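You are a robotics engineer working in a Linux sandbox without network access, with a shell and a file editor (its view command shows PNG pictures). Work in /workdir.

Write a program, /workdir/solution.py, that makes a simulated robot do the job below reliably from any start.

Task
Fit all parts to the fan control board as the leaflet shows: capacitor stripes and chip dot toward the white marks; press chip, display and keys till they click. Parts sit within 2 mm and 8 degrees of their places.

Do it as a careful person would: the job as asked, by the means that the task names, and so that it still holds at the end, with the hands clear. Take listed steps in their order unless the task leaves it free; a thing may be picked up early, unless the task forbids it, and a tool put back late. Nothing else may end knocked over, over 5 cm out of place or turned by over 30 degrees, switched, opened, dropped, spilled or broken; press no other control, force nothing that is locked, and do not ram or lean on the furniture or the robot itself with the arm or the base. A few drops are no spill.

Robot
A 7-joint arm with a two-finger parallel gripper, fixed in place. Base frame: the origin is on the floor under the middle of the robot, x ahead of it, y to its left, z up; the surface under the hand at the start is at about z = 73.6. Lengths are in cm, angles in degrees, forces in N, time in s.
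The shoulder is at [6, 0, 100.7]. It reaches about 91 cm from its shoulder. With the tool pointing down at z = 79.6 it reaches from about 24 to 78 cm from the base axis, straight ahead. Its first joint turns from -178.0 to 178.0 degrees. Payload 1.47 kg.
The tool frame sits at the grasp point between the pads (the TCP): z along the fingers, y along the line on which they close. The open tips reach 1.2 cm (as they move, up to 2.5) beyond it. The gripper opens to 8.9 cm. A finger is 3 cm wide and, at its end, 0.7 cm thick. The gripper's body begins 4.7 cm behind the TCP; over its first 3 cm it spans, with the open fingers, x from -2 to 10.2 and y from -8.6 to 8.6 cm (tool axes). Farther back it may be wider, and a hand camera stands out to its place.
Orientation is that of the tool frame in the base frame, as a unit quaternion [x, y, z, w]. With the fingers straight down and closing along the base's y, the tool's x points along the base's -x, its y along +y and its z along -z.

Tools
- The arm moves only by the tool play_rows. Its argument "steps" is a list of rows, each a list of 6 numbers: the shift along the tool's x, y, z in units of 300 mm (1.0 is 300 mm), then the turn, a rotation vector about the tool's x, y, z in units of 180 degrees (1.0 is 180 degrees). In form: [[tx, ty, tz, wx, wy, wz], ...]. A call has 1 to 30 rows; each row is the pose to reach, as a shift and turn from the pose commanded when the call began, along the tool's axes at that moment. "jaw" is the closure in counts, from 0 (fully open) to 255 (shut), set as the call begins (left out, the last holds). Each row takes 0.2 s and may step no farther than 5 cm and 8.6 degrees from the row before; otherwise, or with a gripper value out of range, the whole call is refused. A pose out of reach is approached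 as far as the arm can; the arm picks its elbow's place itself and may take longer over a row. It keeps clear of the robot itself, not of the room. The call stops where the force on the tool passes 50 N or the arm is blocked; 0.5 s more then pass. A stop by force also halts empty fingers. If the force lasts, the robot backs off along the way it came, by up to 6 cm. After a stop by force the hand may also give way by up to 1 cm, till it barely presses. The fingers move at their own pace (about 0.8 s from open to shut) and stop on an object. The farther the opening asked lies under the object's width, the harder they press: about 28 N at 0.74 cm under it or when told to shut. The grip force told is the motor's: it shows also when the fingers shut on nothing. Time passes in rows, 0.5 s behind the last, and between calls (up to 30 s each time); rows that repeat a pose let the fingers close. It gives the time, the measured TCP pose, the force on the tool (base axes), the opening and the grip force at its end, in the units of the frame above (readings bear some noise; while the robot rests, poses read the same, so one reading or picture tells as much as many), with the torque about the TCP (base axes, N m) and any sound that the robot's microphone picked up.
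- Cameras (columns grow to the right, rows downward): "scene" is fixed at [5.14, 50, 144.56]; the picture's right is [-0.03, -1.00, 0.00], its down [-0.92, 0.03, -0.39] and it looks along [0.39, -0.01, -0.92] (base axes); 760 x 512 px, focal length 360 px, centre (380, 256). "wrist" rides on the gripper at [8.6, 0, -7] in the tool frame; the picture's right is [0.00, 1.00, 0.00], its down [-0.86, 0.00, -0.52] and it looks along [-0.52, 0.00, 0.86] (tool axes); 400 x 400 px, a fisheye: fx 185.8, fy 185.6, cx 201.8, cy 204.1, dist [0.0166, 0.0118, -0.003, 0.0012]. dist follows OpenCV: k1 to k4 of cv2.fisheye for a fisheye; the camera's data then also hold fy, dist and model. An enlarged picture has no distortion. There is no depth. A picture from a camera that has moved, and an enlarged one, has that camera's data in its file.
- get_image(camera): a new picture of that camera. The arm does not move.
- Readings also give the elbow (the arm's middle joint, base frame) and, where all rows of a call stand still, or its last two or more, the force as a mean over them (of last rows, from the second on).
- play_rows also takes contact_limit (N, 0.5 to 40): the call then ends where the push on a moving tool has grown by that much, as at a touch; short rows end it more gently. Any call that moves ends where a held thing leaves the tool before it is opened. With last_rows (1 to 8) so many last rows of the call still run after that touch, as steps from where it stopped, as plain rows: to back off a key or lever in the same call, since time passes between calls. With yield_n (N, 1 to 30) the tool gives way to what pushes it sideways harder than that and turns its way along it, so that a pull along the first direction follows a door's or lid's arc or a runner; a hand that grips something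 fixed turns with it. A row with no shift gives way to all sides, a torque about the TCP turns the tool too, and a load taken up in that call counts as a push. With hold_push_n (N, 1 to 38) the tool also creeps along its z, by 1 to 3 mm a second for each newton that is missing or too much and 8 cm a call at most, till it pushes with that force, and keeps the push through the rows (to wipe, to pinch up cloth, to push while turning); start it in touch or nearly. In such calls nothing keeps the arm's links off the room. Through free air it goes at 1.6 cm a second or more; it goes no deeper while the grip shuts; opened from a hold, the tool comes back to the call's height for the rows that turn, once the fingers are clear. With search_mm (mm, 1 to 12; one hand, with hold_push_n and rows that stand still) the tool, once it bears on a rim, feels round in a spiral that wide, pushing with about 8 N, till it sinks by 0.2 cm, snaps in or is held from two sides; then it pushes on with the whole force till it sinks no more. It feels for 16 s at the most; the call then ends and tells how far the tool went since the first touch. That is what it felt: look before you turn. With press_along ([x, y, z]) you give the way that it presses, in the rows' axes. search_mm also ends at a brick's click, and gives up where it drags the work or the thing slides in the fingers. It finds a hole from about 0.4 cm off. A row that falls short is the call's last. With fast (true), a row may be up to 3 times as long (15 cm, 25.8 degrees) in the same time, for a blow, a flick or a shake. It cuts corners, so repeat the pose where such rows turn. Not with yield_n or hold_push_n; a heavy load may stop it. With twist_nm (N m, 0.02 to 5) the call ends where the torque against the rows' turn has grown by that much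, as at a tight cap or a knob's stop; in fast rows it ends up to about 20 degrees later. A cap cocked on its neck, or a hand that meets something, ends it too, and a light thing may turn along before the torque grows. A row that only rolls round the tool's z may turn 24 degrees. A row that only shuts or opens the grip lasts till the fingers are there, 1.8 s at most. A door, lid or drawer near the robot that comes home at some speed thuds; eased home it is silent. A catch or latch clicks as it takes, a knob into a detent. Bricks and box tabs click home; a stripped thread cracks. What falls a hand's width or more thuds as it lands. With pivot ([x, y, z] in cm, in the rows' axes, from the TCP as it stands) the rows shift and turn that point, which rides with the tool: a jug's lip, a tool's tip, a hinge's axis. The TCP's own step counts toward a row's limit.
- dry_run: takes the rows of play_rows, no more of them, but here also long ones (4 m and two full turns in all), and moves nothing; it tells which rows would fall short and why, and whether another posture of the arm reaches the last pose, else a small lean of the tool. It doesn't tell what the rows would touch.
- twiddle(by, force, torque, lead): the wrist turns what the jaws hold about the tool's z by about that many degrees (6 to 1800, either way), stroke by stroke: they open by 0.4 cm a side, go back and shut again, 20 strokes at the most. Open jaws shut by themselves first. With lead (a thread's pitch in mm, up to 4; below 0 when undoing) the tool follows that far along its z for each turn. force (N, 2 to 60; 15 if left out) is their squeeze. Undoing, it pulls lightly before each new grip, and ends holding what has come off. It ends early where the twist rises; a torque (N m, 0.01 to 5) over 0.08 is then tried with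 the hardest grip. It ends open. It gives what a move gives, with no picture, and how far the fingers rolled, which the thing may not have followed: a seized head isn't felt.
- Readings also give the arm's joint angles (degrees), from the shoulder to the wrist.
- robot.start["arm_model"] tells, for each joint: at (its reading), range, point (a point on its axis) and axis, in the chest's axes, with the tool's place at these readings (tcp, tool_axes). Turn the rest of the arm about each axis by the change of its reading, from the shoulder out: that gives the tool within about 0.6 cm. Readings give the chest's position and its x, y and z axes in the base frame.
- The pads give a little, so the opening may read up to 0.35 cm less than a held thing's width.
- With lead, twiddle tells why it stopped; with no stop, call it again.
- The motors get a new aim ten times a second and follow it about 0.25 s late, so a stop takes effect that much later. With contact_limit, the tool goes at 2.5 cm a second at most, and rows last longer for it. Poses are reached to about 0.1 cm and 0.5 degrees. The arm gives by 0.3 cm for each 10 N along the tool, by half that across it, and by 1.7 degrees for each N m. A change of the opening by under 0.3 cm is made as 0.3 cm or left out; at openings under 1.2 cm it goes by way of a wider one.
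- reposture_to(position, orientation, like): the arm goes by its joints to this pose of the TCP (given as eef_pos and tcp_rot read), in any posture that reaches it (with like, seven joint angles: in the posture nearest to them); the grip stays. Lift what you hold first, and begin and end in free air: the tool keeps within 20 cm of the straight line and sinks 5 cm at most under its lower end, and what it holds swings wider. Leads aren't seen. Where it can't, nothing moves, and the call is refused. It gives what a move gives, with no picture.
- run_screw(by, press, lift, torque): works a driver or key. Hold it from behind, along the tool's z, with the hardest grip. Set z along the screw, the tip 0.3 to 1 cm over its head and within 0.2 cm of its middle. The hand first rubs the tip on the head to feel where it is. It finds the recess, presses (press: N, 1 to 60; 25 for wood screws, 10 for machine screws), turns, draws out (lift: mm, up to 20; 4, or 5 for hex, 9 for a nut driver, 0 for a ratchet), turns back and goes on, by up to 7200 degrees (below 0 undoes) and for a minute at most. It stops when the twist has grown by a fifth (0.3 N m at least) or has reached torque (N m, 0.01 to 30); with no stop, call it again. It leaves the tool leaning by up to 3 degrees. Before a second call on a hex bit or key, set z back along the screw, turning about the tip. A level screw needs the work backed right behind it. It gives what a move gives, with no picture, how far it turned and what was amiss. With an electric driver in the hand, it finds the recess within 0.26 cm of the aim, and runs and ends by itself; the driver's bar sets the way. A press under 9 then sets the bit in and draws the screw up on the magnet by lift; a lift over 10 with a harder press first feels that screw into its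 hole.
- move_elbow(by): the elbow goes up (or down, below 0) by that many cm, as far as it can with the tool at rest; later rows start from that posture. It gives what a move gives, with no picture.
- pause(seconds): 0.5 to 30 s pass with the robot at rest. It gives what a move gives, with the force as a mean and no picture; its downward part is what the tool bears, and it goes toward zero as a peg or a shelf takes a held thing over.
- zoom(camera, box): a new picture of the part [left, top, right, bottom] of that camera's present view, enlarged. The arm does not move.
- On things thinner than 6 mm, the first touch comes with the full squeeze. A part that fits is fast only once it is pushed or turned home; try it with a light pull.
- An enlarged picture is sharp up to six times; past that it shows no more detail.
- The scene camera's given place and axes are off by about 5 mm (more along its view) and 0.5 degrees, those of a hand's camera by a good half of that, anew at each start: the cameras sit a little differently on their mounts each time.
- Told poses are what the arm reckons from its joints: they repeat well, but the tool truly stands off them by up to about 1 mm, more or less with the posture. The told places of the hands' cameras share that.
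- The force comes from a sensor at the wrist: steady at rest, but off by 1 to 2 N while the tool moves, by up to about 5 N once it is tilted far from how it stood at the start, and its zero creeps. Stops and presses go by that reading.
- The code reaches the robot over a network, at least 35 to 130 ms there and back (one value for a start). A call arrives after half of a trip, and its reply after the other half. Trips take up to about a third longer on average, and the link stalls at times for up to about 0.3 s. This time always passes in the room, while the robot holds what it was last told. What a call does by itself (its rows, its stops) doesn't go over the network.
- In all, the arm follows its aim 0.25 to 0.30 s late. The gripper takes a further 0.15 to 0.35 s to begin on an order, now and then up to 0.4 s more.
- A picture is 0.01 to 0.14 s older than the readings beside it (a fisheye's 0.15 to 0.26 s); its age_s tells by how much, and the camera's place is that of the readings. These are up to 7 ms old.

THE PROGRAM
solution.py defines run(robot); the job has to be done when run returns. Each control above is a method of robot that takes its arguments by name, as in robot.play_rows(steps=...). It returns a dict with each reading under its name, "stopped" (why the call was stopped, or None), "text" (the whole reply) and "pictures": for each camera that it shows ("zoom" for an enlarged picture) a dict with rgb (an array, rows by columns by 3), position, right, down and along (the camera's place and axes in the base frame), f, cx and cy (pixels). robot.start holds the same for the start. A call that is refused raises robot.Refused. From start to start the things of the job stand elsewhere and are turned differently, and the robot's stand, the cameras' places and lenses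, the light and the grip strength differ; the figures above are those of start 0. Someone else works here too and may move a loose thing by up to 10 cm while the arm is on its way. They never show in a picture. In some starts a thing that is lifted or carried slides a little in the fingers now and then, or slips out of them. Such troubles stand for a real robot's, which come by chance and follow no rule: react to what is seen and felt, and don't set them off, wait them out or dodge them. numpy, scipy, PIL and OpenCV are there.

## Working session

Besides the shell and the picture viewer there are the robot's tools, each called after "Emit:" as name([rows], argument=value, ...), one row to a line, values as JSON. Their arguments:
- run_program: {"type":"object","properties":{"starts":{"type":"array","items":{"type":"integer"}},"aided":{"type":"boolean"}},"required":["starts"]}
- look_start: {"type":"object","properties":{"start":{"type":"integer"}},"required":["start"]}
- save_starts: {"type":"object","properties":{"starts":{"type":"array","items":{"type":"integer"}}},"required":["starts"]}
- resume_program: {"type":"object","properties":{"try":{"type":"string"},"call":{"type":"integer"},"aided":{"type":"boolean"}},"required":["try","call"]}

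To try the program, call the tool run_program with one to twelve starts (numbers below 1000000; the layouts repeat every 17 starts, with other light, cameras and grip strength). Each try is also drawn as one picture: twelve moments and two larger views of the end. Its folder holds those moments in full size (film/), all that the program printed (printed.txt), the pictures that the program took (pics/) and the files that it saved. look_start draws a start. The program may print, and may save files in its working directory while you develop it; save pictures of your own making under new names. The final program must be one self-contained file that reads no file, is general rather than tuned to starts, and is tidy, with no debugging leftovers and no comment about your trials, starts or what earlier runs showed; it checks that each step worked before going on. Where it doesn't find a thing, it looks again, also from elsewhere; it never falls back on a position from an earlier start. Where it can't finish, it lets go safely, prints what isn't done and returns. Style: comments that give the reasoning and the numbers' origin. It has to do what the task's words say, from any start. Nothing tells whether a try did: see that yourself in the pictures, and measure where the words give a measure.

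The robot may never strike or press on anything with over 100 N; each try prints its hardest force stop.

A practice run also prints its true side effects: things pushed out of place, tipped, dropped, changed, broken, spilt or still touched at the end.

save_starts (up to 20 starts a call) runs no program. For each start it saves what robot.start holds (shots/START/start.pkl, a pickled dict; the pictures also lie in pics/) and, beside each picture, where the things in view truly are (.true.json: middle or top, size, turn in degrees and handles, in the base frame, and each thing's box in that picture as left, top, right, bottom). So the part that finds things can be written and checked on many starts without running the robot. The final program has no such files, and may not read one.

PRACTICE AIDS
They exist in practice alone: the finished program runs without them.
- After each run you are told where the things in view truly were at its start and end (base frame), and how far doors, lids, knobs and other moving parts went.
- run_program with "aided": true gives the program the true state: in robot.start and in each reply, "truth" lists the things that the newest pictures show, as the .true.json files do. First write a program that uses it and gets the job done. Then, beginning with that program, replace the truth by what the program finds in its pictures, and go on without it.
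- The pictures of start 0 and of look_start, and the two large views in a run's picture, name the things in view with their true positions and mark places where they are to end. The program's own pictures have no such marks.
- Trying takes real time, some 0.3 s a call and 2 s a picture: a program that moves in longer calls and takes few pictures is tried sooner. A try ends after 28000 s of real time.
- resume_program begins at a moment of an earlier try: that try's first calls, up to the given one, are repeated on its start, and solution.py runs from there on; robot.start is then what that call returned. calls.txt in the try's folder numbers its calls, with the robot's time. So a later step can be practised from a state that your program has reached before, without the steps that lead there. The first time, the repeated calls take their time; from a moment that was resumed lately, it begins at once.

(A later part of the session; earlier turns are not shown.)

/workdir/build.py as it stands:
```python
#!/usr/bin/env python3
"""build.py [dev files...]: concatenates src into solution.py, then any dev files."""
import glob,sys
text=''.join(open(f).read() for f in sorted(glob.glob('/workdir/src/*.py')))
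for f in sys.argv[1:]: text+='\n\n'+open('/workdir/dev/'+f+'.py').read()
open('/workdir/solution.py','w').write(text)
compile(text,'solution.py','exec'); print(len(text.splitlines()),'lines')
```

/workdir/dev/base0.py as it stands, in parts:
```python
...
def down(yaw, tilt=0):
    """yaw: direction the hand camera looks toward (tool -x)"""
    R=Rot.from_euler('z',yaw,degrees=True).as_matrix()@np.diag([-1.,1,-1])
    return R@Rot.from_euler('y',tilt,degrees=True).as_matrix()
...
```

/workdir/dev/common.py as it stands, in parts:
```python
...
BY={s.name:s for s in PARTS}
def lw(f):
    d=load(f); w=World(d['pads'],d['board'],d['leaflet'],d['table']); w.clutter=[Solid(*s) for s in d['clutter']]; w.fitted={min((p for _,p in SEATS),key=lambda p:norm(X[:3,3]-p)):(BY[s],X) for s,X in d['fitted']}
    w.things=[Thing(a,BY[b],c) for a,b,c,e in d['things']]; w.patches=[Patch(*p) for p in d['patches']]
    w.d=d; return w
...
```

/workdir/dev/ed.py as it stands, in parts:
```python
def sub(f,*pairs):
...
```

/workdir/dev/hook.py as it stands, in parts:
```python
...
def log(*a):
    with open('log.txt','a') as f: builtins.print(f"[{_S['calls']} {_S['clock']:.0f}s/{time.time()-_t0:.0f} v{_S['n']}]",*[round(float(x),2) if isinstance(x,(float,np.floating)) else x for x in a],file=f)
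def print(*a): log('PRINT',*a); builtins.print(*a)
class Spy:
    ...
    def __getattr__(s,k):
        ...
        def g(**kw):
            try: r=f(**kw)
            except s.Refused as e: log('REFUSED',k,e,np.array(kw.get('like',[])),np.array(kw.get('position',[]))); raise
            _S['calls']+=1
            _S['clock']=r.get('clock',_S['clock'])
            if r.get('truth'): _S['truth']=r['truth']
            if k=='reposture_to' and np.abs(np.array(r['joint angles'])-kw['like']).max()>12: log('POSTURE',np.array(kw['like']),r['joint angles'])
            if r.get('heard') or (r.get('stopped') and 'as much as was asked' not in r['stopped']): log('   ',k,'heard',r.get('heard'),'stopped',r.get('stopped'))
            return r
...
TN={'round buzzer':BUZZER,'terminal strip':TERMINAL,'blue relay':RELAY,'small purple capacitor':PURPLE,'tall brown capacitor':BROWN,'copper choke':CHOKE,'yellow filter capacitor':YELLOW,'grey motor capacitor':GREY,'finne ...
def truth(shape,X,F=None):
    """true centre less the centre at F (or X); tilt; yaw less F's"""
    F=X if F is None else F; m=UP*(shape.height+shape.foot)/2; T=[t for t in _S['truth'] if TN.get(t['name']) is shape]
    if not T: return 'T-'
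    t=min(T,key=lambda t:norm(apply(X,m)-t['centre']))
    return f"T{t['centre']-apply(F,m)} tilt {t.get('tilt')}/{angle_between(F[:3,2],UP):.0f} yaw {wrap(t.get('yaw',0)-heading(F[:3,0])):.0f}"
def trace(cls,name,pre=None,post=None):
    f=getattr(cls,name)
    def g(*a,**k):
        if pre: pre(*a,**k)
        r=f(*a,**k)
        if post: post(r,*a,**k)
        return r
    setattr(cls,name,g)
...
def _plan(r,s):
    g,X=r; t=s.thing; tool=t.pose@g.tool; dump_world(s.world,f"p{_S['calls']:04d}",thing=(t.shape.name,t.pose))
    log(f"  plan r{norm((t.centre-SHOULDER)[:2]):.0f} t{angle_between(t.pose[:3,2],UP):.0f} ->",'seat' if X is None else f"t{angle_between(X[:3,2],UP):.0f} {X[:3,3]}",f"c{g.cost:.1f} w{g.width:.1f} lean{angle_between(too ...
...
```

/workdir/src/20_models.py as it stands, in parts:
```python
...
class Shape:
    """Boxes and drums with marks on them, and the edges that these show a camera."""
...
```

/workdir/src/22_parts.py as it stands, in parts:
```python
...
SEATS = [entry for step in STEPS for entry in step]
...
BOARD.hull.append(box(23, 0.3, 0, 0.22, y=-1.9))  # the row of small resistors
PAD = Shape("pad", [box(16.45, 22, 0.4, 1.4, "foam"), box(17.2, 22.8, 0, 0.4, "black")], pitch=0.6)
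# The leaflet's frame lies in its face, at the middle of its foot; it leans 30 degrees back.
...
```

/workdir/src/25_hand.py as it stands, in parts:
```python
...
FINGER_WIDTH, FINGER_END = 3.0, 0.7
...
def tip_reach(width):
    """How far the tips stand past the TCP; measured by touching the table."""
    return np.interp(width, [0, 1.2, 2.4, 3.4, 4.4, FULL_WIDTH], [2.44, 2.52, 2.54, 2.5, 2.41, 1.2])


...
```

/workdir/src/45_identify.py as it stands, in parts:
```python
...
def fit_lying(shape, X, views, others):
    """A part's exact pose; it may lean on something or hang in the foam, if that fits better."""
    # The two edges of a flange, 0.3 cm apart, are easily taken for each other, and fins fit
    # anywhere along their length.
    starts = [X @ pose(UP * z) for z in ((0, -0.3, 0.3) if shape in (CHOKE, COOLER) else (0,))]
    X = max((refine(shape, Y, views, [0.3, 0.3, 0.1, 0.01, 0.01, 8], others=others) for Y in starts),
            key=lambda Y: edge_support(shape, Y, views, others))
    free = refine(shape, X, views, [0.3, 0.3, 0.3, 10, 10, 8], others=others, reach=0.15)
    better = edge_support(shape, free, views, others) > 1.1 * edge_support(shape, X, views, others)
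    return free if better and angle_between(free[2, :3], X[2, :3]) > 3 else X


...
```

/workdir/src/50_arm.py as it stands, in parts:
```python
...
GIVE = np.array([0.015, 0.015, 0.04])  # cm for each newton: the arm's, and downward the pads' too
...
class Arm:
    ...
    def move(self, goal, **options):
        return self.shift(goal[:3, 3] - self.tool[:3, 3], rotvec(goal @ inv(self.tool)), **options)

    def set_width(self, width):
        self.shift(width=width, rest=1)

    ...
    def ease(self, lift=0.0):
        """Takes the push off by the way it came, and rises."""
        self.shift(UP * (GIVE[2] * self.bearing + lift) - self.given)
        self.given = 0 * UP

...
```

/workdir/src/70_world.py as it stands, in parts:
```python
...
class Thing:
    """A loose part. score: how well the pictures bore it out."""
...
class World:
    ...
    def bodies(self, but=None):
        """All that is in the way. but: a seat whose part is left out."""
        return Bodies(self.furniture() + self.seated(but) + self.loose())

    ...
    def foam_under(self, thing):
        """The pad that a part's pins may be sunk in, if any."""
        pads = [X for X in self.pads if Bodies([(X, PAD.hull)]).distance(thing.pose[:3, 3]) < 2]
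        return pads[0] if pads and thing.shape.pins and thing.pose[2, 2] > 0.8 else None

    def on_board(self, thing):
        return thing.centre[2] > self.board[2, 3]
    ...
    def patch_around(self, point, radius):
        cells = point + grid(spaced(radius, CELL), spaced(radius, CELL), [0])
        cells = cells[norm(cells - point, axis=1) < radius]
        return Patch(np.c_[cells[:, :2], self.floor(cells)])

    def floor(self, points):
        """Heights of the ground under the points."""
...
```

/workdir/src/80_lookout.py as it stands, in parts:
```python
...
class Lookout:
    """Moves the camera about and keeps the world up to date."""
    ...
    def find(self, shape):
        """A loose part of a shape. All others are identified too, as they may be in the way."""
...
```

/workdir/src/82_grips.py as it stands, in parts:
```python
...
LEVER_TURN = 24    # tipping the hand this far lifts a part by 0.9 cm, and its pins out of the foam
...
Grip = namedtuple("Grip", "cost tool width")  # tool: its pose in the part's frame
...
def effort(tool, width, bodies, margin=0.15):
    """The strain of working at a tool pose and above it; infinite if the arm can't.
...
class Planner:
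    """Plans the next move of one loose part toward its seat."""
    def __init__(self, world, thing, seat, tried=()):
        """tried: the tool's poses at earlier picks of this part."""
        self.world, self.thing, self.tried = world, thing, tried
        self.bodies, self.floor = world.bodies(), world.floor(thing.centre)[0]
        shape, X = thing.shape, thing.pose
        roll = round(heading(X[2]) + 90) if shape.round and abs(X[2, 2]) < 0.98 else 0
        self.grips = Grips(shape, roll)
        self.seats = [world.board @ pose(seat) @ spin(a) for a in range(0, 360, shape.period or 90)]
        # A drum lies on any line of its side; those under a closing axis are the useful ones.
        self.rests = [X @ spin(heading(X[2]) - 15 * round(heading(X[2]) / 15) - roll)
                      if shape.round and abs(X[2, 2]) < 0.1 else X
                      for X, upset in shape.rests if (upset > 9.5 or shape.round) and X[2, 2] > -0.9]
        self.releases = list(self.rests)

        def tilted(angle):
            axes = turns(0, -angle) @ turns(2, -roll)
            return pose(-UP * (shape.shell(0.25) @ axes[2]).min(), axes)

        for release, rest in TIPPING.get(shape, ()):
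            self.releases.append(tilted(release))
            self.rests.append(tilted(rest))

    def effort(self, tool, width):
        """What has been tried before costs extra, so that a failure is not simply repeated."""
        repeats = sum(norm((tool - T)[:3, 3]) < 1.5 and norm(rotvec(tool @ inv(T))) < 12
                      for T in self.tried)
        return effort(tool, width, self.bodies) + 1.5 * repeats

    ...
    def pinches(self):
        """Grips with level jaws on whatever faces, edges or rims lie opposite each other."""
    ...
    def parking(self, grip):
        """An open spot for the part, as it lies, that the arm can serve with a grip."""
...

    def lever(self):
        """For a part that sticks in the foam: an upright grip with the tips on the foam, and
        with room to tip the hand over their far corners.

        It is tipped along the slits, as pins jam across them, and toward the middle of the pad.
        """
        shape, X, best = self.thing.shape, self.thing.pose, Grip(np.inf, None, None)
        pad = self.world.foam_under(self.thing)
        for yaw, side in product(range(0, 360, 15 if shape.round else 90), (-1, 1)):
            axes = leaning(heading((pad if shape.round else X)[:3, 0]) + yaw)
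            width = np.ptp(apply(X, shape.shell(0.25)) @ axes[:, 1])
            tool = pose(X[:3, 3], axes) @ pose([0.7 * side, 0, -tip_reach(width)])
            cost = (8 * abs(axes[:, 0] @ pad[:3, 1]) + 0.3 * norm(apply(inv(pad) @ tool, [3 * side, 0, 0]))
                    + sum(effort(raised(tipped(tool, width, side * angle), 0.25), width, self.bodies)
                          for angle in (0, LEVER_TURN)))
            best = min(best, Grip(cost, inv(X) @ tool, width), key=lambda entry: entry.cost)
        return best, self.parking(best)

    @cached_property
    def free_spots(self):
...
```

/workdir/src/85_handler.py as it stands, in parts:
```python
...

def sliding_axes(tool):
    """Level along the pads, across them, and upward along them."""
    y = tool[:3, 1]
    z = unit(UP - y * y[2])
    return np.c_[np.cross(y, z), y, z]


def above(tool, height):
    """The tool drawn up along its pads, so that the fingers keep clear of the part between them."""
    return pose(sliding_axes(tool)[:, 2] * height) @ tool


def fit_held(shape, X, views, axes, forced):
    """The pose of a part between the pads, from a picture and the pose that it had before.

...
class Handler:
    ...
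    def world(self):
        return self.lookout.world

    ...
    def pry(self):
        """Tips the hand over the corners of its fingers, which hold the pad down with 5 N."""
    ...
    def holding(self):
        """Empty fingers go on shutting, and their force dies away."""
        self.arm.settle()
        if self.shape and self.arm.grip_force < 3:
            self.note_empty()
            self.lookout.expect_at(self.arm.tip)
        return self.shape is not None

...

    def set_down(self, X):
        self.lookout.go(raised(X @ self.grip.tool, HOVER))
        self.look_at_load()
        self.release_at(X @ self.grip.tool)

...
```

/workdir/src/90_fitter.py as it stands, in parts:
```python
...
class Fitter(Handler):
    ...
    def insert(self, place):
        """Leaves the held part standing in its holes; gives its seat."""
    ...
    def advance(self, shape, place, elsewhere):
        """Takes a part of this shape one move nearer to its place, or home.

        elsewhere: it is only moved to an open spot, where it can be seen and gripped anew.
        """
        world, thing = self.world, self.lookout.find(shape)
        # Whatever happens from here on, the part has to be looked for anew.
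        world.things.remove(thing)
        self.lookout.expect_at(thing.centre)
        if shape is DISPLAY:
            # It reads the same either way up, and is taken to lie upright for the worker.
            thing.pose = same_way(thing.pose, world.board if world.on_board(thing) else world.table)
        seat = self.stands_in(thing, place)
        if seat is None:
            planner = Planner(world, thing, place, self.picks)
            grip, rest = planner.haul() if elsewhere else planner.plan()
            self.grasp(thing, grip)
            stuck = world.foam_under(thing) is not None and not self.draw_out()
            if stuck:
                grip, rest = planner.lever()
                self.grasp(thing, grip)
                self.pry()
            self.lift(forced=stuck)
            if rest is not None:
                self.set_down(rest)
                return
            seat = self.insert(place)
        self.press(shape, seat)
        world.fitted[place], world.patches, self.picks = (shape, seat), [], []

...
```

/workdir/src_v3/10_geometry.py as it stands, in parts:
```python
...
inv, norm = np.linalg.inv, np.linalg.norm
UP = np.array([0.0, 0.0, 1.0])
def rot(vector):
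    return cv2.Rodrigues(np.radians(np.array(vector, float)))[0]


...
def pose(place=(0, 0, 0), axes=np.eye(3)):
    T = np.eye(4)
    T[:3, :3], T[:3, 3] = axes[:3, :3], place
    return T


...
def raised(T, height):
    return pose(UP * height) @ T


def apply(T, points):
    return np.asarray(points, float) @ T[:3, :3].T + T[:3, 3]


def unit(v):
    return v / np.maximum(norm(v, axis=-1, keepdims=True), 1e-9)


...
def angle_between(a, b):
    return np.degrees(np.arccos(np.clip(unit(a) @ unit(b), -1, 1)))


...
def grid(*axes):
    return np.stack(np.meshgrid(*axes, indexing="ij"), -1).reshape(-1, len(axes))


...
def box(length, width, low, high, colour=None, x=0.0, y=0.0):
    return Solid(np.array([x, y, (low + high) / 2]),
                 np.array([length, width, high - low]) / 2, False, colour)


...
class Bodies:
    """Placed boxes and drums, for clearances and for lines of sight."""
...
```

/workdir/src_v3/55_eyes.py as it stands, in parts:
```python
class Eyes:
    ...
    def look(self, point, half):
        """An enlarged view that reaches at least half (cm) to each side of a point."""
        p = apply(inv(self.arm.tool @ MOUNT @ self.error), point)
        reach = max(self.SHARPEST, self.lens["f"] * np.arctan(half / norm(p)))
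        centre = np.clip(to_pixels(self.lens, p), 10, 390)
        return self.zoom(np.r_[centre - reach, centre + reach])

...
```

```bash
cd /workdir/dev; cat ../src/25_hand.py | sed -n 1,75p; cat > e2.py <<'E'
from ed import sub
sub('82','LEVER_TURN = 24    # tipping...>\n','LEVER_TURN = 44    # tipped this far over its own rim, a part has its pins out of the foam\n',
'def tipped(tool...>pose(-corner)\n','''def sliding_axes(tool):
    """Level along the pads, across them, and upward along them."""
    y = tool[:3, 1]
    z = unit(UP - y * y[2])
    return np.c_[np.cross(y, z), y, z]


def tipped(tool, width, angle):
    """The tool tipped sideways over a finger's lowest corner; toward its y if above zero."""
    corners = apply(tool, grid([-FINGER_WIDTH / 2, FINGER_WIDTH / 2],
                               [np.sign(angle) * (width / 2 + FINGER_END)], [tip_reach(width)]))
    corner = corners[corners[:, 2].argmin()]
    return pose(corner, rot(-angle * sliding_axes(tool)[:, 0])) @ pose(-corner) @ tool
''',
'    def lever(self):...>        return best, self.parking(best)\n','''    def lever(self):
        """For a part that sticks in the foam: a grip, the angle by which the hand has room to tip
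        it over, and a spot to park it.

        Best it is tipped along the slits, and toward the middle of the pad, which then stays down.
        """
        X, pad = self.thing.pose, self.world.foam_under(self.thing)
        ways, best = [], (7.0, 0, Grip(np.inf, None, None))
        for grip, side in product(self.pinches(), (-1, 1)):
            way = side * (X @ grip.tool)[:3, 1]
            ways.append((grip.cost + 2 * abs(way @ pad[:3, ACROSS]) + 0.1 * way @ (X - pad)[:3, 3], side, grip))
        for cost, side, grip in sorted(ways, key=lambda entry: entry[0]):
            for angle in np.array([1, 0, 0.5]) * side * LEVER_TURN:
                if cost < best[0]:
                    cost += effort(raised(tipped(X @ grip.tool, grip.width, angle), 0.15), grip.width, self.bodies)
            best = min(best, (cost, side * LEVER_TURN, grip), key=lambda entry: entry[0])
        log('  lever', best[0], best[1], best[2].width and (X @ best[2].tool)[:3, 1] @ pad[:3, :3] * np.sign(best[1]))
        return best[2], self.parking(best[2]), best[1]
''')
sub('85','def sliding_axes...>y, z]\n\n\n','',
'    def pry(self):...>        arm.ease()\n','''    def pry(self, turn):
        """Tips the held part over, bearing on the pad with 10 N. Held flat, it has to follow."""
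        arm = self.arm
        for angle in [0, 0] + [turn / 11] * 11:
            arm.move(pose(GIVE * (arm.force - arm.zero - 10 * UP)) @ tipped(arm.tool, arm.width, angle))
        arm.ease()
''')
sub('90','grip, rest = planner.lever()','grip, rest, turn = planner.lever()','self.pry()','self.pry(turn)')
sub('dev/hook.py','g,X=r; t=s.thing','g,X=r[:2]; t=s.thing')
E
python3 e2.py; cat > t5.py <<'E'
import common
from common import *
common.log=print
for f in ['../runs/024_start12/p0052.pk','../runs/024_start5/p0051.pk','../runs/024_start10/p0062.pk','../runs/024_start13/p0078.pk','../runs/025_start11/p0051.pk','../runs/025_start29/p0051.pk']:
  for common.ACROSS in 1,0:
    w=lw(f); n,X=w.d['thing']; sh=BY[n]; t=Thing(.6,sh,X); P=w.foam_under(t); t0=time.time()
    try: g,Y,a=Planner(w,t,[p for s,p in SEATS if s is sh][0]).lever(); T=inv(P)@X@g.tool
    except Trouble as e: print(e); continue
    print(f,round(g.cost,2),round(g.width,2),T[:3,2],apply(g.tool,UP*tip_reach(g.width)),apply(inv(P),X[:3,3]),round(time.time()-t0))
E
python3 t5.py
```

```text
# ---------------------------------------------------------------------------
# The robot's own body
# ---------------------------------------------------------------------------

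# From the robot's arm model, with all joints at zero.
SHOULDER = np.array([6.0, 0.0, 100.7])
UPPER_ARM, FOREARM, WRIST = np.array([[5.25, 0, 29.3], [-7.75, 0, 34.25], [-7.6, 0, 24.65]])
LOWEST, HIGHEST = np.array([[-175, -116, -175, -3, -175, -95, -175],
                            [175, 118, 175, 181, 175, 178, 175]])
# The robot's column, and the scene camera's mast behind it, which the elbow cannot pass.
MAST = np.array([-9.0, 19.0])
STAND = pose(), [drum(14, 55, 109, None, *SHOULDER[:2]), drum(8, 55, 150, None, *MAST)]
# The wrist camera in the tool frame, as its pictures tell it.
MOUNT = pose([8.61, -0.02, -7.02], rot([0, -31.13, 0]) @ rot(UP * 90))
FULL_WIDTH = 8.87
FINGER_WIDTH, FINGER_END = 3.0, 0.7
PAD_SETBACK = 0.1  # the rubber ends this far short of the tip


def tip_reach(width):
    """How far the tips stand past the TCP; measured by touching the table."""
    return np.interp(width, [0, 1.2, 2.4, 3.4, 4.4, FULL_WIDTH], [2.44, 2.52, 2.54, 2.5, 2.41, 1.2])


def hand_solids(width):
    """Finger ends, the rest of the gripper and the camera; measured in side views."""
    tip = tip_reach(width)
    knuckle = np.interp(width, [0, 3, FULL_WIDTH], [5.8, 6.4, 8.6]) - width / 2

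    def both(thickness, low, high, length=FINGER_WIDTH):
        return [box(length, thickness, low, high, y=s * (width + thickness) / 2) for s in (-1, 1)]

    ends = both(FINGER_END, tip - 1.7, tip) + both(1.15, tip - 3.6, tip - 1.7)
    gripper = (both(2.4, tip - 5.2, tip - 3.6) + both(3.6, tip - 7, tip - 5.2)
               + both(knuckle, -9, tip - 7, 3.6)
               + [box(4, 9.6, -8, -4.7), box(7.4, 9.6, -15, -8), box(3, 3.3, -12.7, -8.7, x=-4)])
    camera = [box(2.6, 2.6, -9.4, -6.4, x=9.1), box(6, 1.6, -14, -8.6, x=6.5)]
    return ends, gripper, camera


@lru_cache(maxsize=None)
def hand_points(width):
    """Points over the finger ends and over all else, finely enough to catch a part's corner."""
    ends, gripper, camera = hand_solids(width)
    return (np.vstack([surface(s, p) for s, p in zip(ends, (0.35, 0.35, 0.6, 0.6))]),
            np.vstack([surface(s, 1.5) for s in gripper + camera]))


def forward(joints):
    """The tool's pose, and centres and radii of balls that enclose the arm's links."""
    q = joints
    upper = turns(2, q[0]) @ turns(1, q[1]) @ turns(2, q[2])
    fore = upper @ turns(1, q[3])
    last = fore @ turns(2, q[4]) @ turns(1, q[5])
    elbow = SHOULDER + upper @ UPPER_ARM
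    wrist = elbow + fore @ FOREARM
    tool = pose(wrist + last @ WRIST, last @ turns(2, q[6] + 180))
    balls = np.vstack([elbow, wrist - np.outer([0, 7, 14, 21, 28], fore[:, 2]),
                       apply(tool, np.outer([-17, -21, -25], UP))])
    return tool, balls, np.array([7, 6.5, 5.5, 5.5, 5.5, 5.5, 5.5, 4.8, 4.8])


def postures(tool, rolls):
    """The arm's postures for a tool pose, two for each angle of the last joint, and their strain.

    The last joint's angle places the wrist, its distance from the shoulder gives the
    elbow's angle, and the other joints follow in closed form.
    """
    def pitch(v):
        return np.degrees(np.arctan2(v[..., 0], v[..., 2]))

    q7 = np.repeat(rolls, 2)
    last = tool[:3, :3] @ turns(2, -q7 - 180)
  lever 3.0906608723114704 -44 [-0.164 -0.986 -0.   ]
no grip suits the buzzer
  lever 1.118005080551071 -44 [ 0.009 -1.    -0.   ]
no grip suits the buzzer
  lever 1.6279130672802924 44 [0.999 0.038 0.   ]
../runs/024_start5/p0051.pk 1.33 1.75 [-0.003  0.087 -0.996] [ 0.895 -0.025  0.504] [-3.828  8.245  1.454] 1
  lever 0.5332953393593475 -44 [-0.136 -0.991  0.   ]
../runs/024_start5/p0051.pk 0.44 1.71 [ 0. -0. -1.] [0.049 0.255 0.056] [-3.828  8.245  1.454] 3
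  lever 0.7345019545281329 44 [ 0.999 -0.045 -0.   ]
../runs/024_start10/p0062.pk 0.29 1.25 [-0.004 -0.087 -0.996] [ 0.019 -0.034  0.555] [-2.267  3.179  1.404] 3
  lever 1.0305862248369095 44 [-0.045 -0.999  0.   ]
../runs/024_start10/p0062.pk 0.78 1.25 [-0. -0. -1.] [0.259 0.151 0.726] [-2.267  3.179  1.404] 6
  lever 0.8700934949406411 44 [ 1.    -0.013 -0.   ]
../runs/024_start13/p0078.pk 0.48 1.28 [ 0.001  0.087 -0.996] [0.016 0.003 0.596] [-2.091  2.676  1.364] 3
  lever 2.01671035363502 44 [-0.013 -1.    -0.   ]
../runs/024_start13/p0078.pk 1.67 1.29 [-0.259  0.003 -0.966] [ 0.82  -0.511  1.156] [-2.091  2.676  1.364] 1
  lever 1.8999891562168598 44 [ 0.993 -0.114  0.   ]
../runs/025_start11/p0051.pk 1.33 1.73 [ 0.039  0.34  -0.94 ] [-0.275 -0.212  0.687] [-4.517  8.671  1.364] 6
  lever 1.5816098222006005 -44 [-0.114 -0.993  0.   ]
../runs/025_start11/p0051.pk 1.36 1.72 [-0.57   0.066 -0.819] [-0.725  0.88   1.091] [-4.517  8.671  1.364] 6
  lever 0.799682455026558 -44 [-0.915 -0.404 -0.   ]
../runs/025_start29/p0051.pk 0.27 1.1 [ 0. -0. -1.] [-0.     0.     0.299] [5.711 8.234 1.531] 3
  lever 0.6704683950457343 -44 [ 0.067 -0.998  0.   ]
../runs/025_start29/p0051.pk 0.83 2.82 [-0.087 -0.006 -0.996] [0.016 0.043 0.429] [5.711 8.234 1.531] 3
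```

```bash
cd /workdir/dev; cat > e3.py <<'E'
from ed import sub
sub('70','        pads = [X for X in self.pads if Bodies...>else None\n','''        pads = [X for X in self.pads
                if (np.abs(apply(inv(X), thing.pose[:3, 3]) - FOAM_HEIGHT * UP) < [*PAD.half[:2] + 1, 0.75]).all()]
        return pads[0] if pads and thing.shape.pins and thing.pose[2, 2] > 0.8 else None
''')
sub('22','PAD = Shape("pad", [box(16.45, 22, 0.4, 1.4, "foam")','FOAM_HEIGHT = 1.4\nPAD = Shape("pad", [box(16.45, 22, 0.4, FOAM_HEIGHT, "foam")')
sub('82','''        self.bodies, self.floor = world.bodies(), world.floor(thing.centre)[0]
''','''        self.bodies, self.pad = world.bodies(), world.foam_under(thing)
        self.floor = world.floor(thing.centre)[0] if self.pad is None else self.pad[2, 3] + FOAM_HEIGHT
''','X, pad = self.thing.pose, self.world.foam_under(self.thing)','X, pad = self.thing.pose, self.pad',
'''            way = side * (X @ grip.tool)[:3, 1]
            ways.append((grip.cost + 2 * abs(way @ pad[:3, ACROSS]) + 0.1 * way @ (X - pad)[:3, 3], side, grip))
''','''            way = side * (X @ grip.tool)[:3, 1]
            cost = grip.cost + 4 * abs(way @ pad[:3, ACROSS]) + 0.1 * way @ (X - pad)[:3, 3]
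            if self.thing.shape.round or np.abs(grip.tool[:3, 1]).max() > 0.99:
                ways.append((cost, side, grip))
''')
sub('90','world.foam_under(thing) is not None','planner.pad is not None')
sub('45','''    return free if better and angle_between(free[2, :3], X[2, :3]) > 3 else X
''','''    # A drum's rounded rim makes it seem to lean by up to 7 degrees.
    return free if better and angle_between(free[2, :3], X[2, :3]) > (8 if shape.round else 3) else X
''')
sub('85','''        arm = self.arm
        for angle in [0, 0]''','''        arm = self.arm
        arm.set_width(0)
        for angle in [0, 0]''','if self.shape and self.arm.grip_force < 3:','if self.shape and (self.arm.grip_force < 3 or self.arm.width < 0.3):')
sub('dev/hook.py',"_S['calls']+=1\n","_S['calls']+=1; _S['moment']=np.array(r.get('moment',_S.get('moment')))\n")
E
python3 e3.py; grep -n "self.half" ../src/20_models.py; cat > x2.py <<'E'
import os
_N=int(os.getcwd().split('start')[-1]); ACROSS=int(_N<17 or _N==29)
def _survey(s,*a):
    if a: raise StopIteration
    T=s.arm.robot.start['truth']; w=s.world
    C=[('buzz',18.2,67.1),('purple',55.2,30.0),('buzz',23.6,76.8),('buzz',56.6,43.3),('purple',46.1,-21.5)]
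    if _N in(29,63): C=[('yellow',57.3,29)]
    t=[t for c in C for t in T if c[0] in t['name'] and norm(np.array(t['centre'][:2])-c[1:3])<2.5 and t['tilt']<20][0]
    near=[u for u in T if u['name'] in TN and norm(np.subtract(u['centre'],t['centre']))<8]
    w.patches=[w.patch_around(np.array(u['centre']),1.0) for u in near]
    shape=TN[t['name']]; seat=[e for e in SEATS if e[0] is shape][0]; SEATS.remove(seat); SEATS.insert(0,seat)
    s.find(shape); w.things.sort(key=lambda u:norm(u.centre-t['centre']))
    def stop(*a,**k): raise StopIteration
    trace(Handler,'set_down',stop); trace(Fitter,'insert',stop)
    def stop2(f,*a,**k):
        _S['k']=_S.get('k',0)+1
        if _S['k']>2: raise StopIteration
    trace(Fitter,'advance',stop2)
Lookout.survey=_survey
def _m(r,a,*x,**k):
    f=sys._getframe(2)
    if f.f_code.co_name=='pry':
        h=f.f_locals['self']; _S['j']=_S.get('j',0)+1; X=h.load_pose
        if _S['j']%13%2==0:
            h.eyes.look(apply(X,h.shape.middle),3)
            log('   pry',(a.force-a.zero).round(),(100*_S['moment']+np.cross(a.tool[:3,3]-X[:3,3],a.force-a.zero)).round(),a.grip_force,a.width,truth(h.shape,X)[:-7])
trace(Arm,'move',None,_m)
E
sed -i 's/common.ACROSS in 1,0/common.ACROSS in 1,/' t5.py; python3 t5.py
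```

```text
47:        self.half = np.max([np.abs(s.centre[:2]) + s.half[:2] for s in solids], 0)
51:        self.radius = np.hypot(self.half[0] if self.round else norm(self.half),
112:        for p in ring(np.array([-1, 1]) * self.stripe) * self.half[0] if self.stripe else ():
129:            lid = (norm(points[:, :2], axis=1) < 0.73 * self.half[0]) & (points[:, 2] > 1)
  lever 3.987141117676392 -44 [ 0.65 -0.76  0.  ]
../runs/024_start12/p0052.pk 1.6 1.73 [ 0.066  0.057 -0.996] [-0.392  0.454  0.821] [-8.605  7.916  1.392] 2
  lever 1.703168641970096 44 [0.999 0.038 0.   ]
../runs/024_start5/p0051.pk 1.33 1.75 [-0.003  0.087 -0.996] [ 0.895 -0.025  0.504] [-3.828  8.245  1.454] 1
  lever 0.8247034313925471 44 [ 0.999 -0.045 -0.   ]
../runs/024_start10/p0062.pk 0.29 1.25 [-0.004 -0.087 -0.996] [ 0.019 -0.034  0.555] [-2.267  3.179  1.404] 3
  lever 0.8954135871835258 44 [ 1.    -0.013 -0.   ]
../runs/024_start13/p0078.pk 0.48 1.28 [ 0.001  0.087 -0.996] [0.016 0.003 0.596] [-2.091  2.676  1.364] 3
  lever 2.1287552146616004 44 [ 0.993 -0.114  0.   ]
../runs/025_start11/p0051.pk 1.33 1.73 [ 0.039  0.34  -0.94 ] [-0.275 -0.212  0.687] [-4.517  8.671  1.364] 3
  lever 1.6084231023193771 -44 [-0.915 -0.404 -0.   ]
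../runs/025_start29/p0051.pk 0.27 1.1 [ 0. -0. -1.] [-0.     0.     0.299] [5.711 8.234 1.531] 3
```

```bash
cd /workdir; python3 build.py hook x2
```

```text
2786 lines
```

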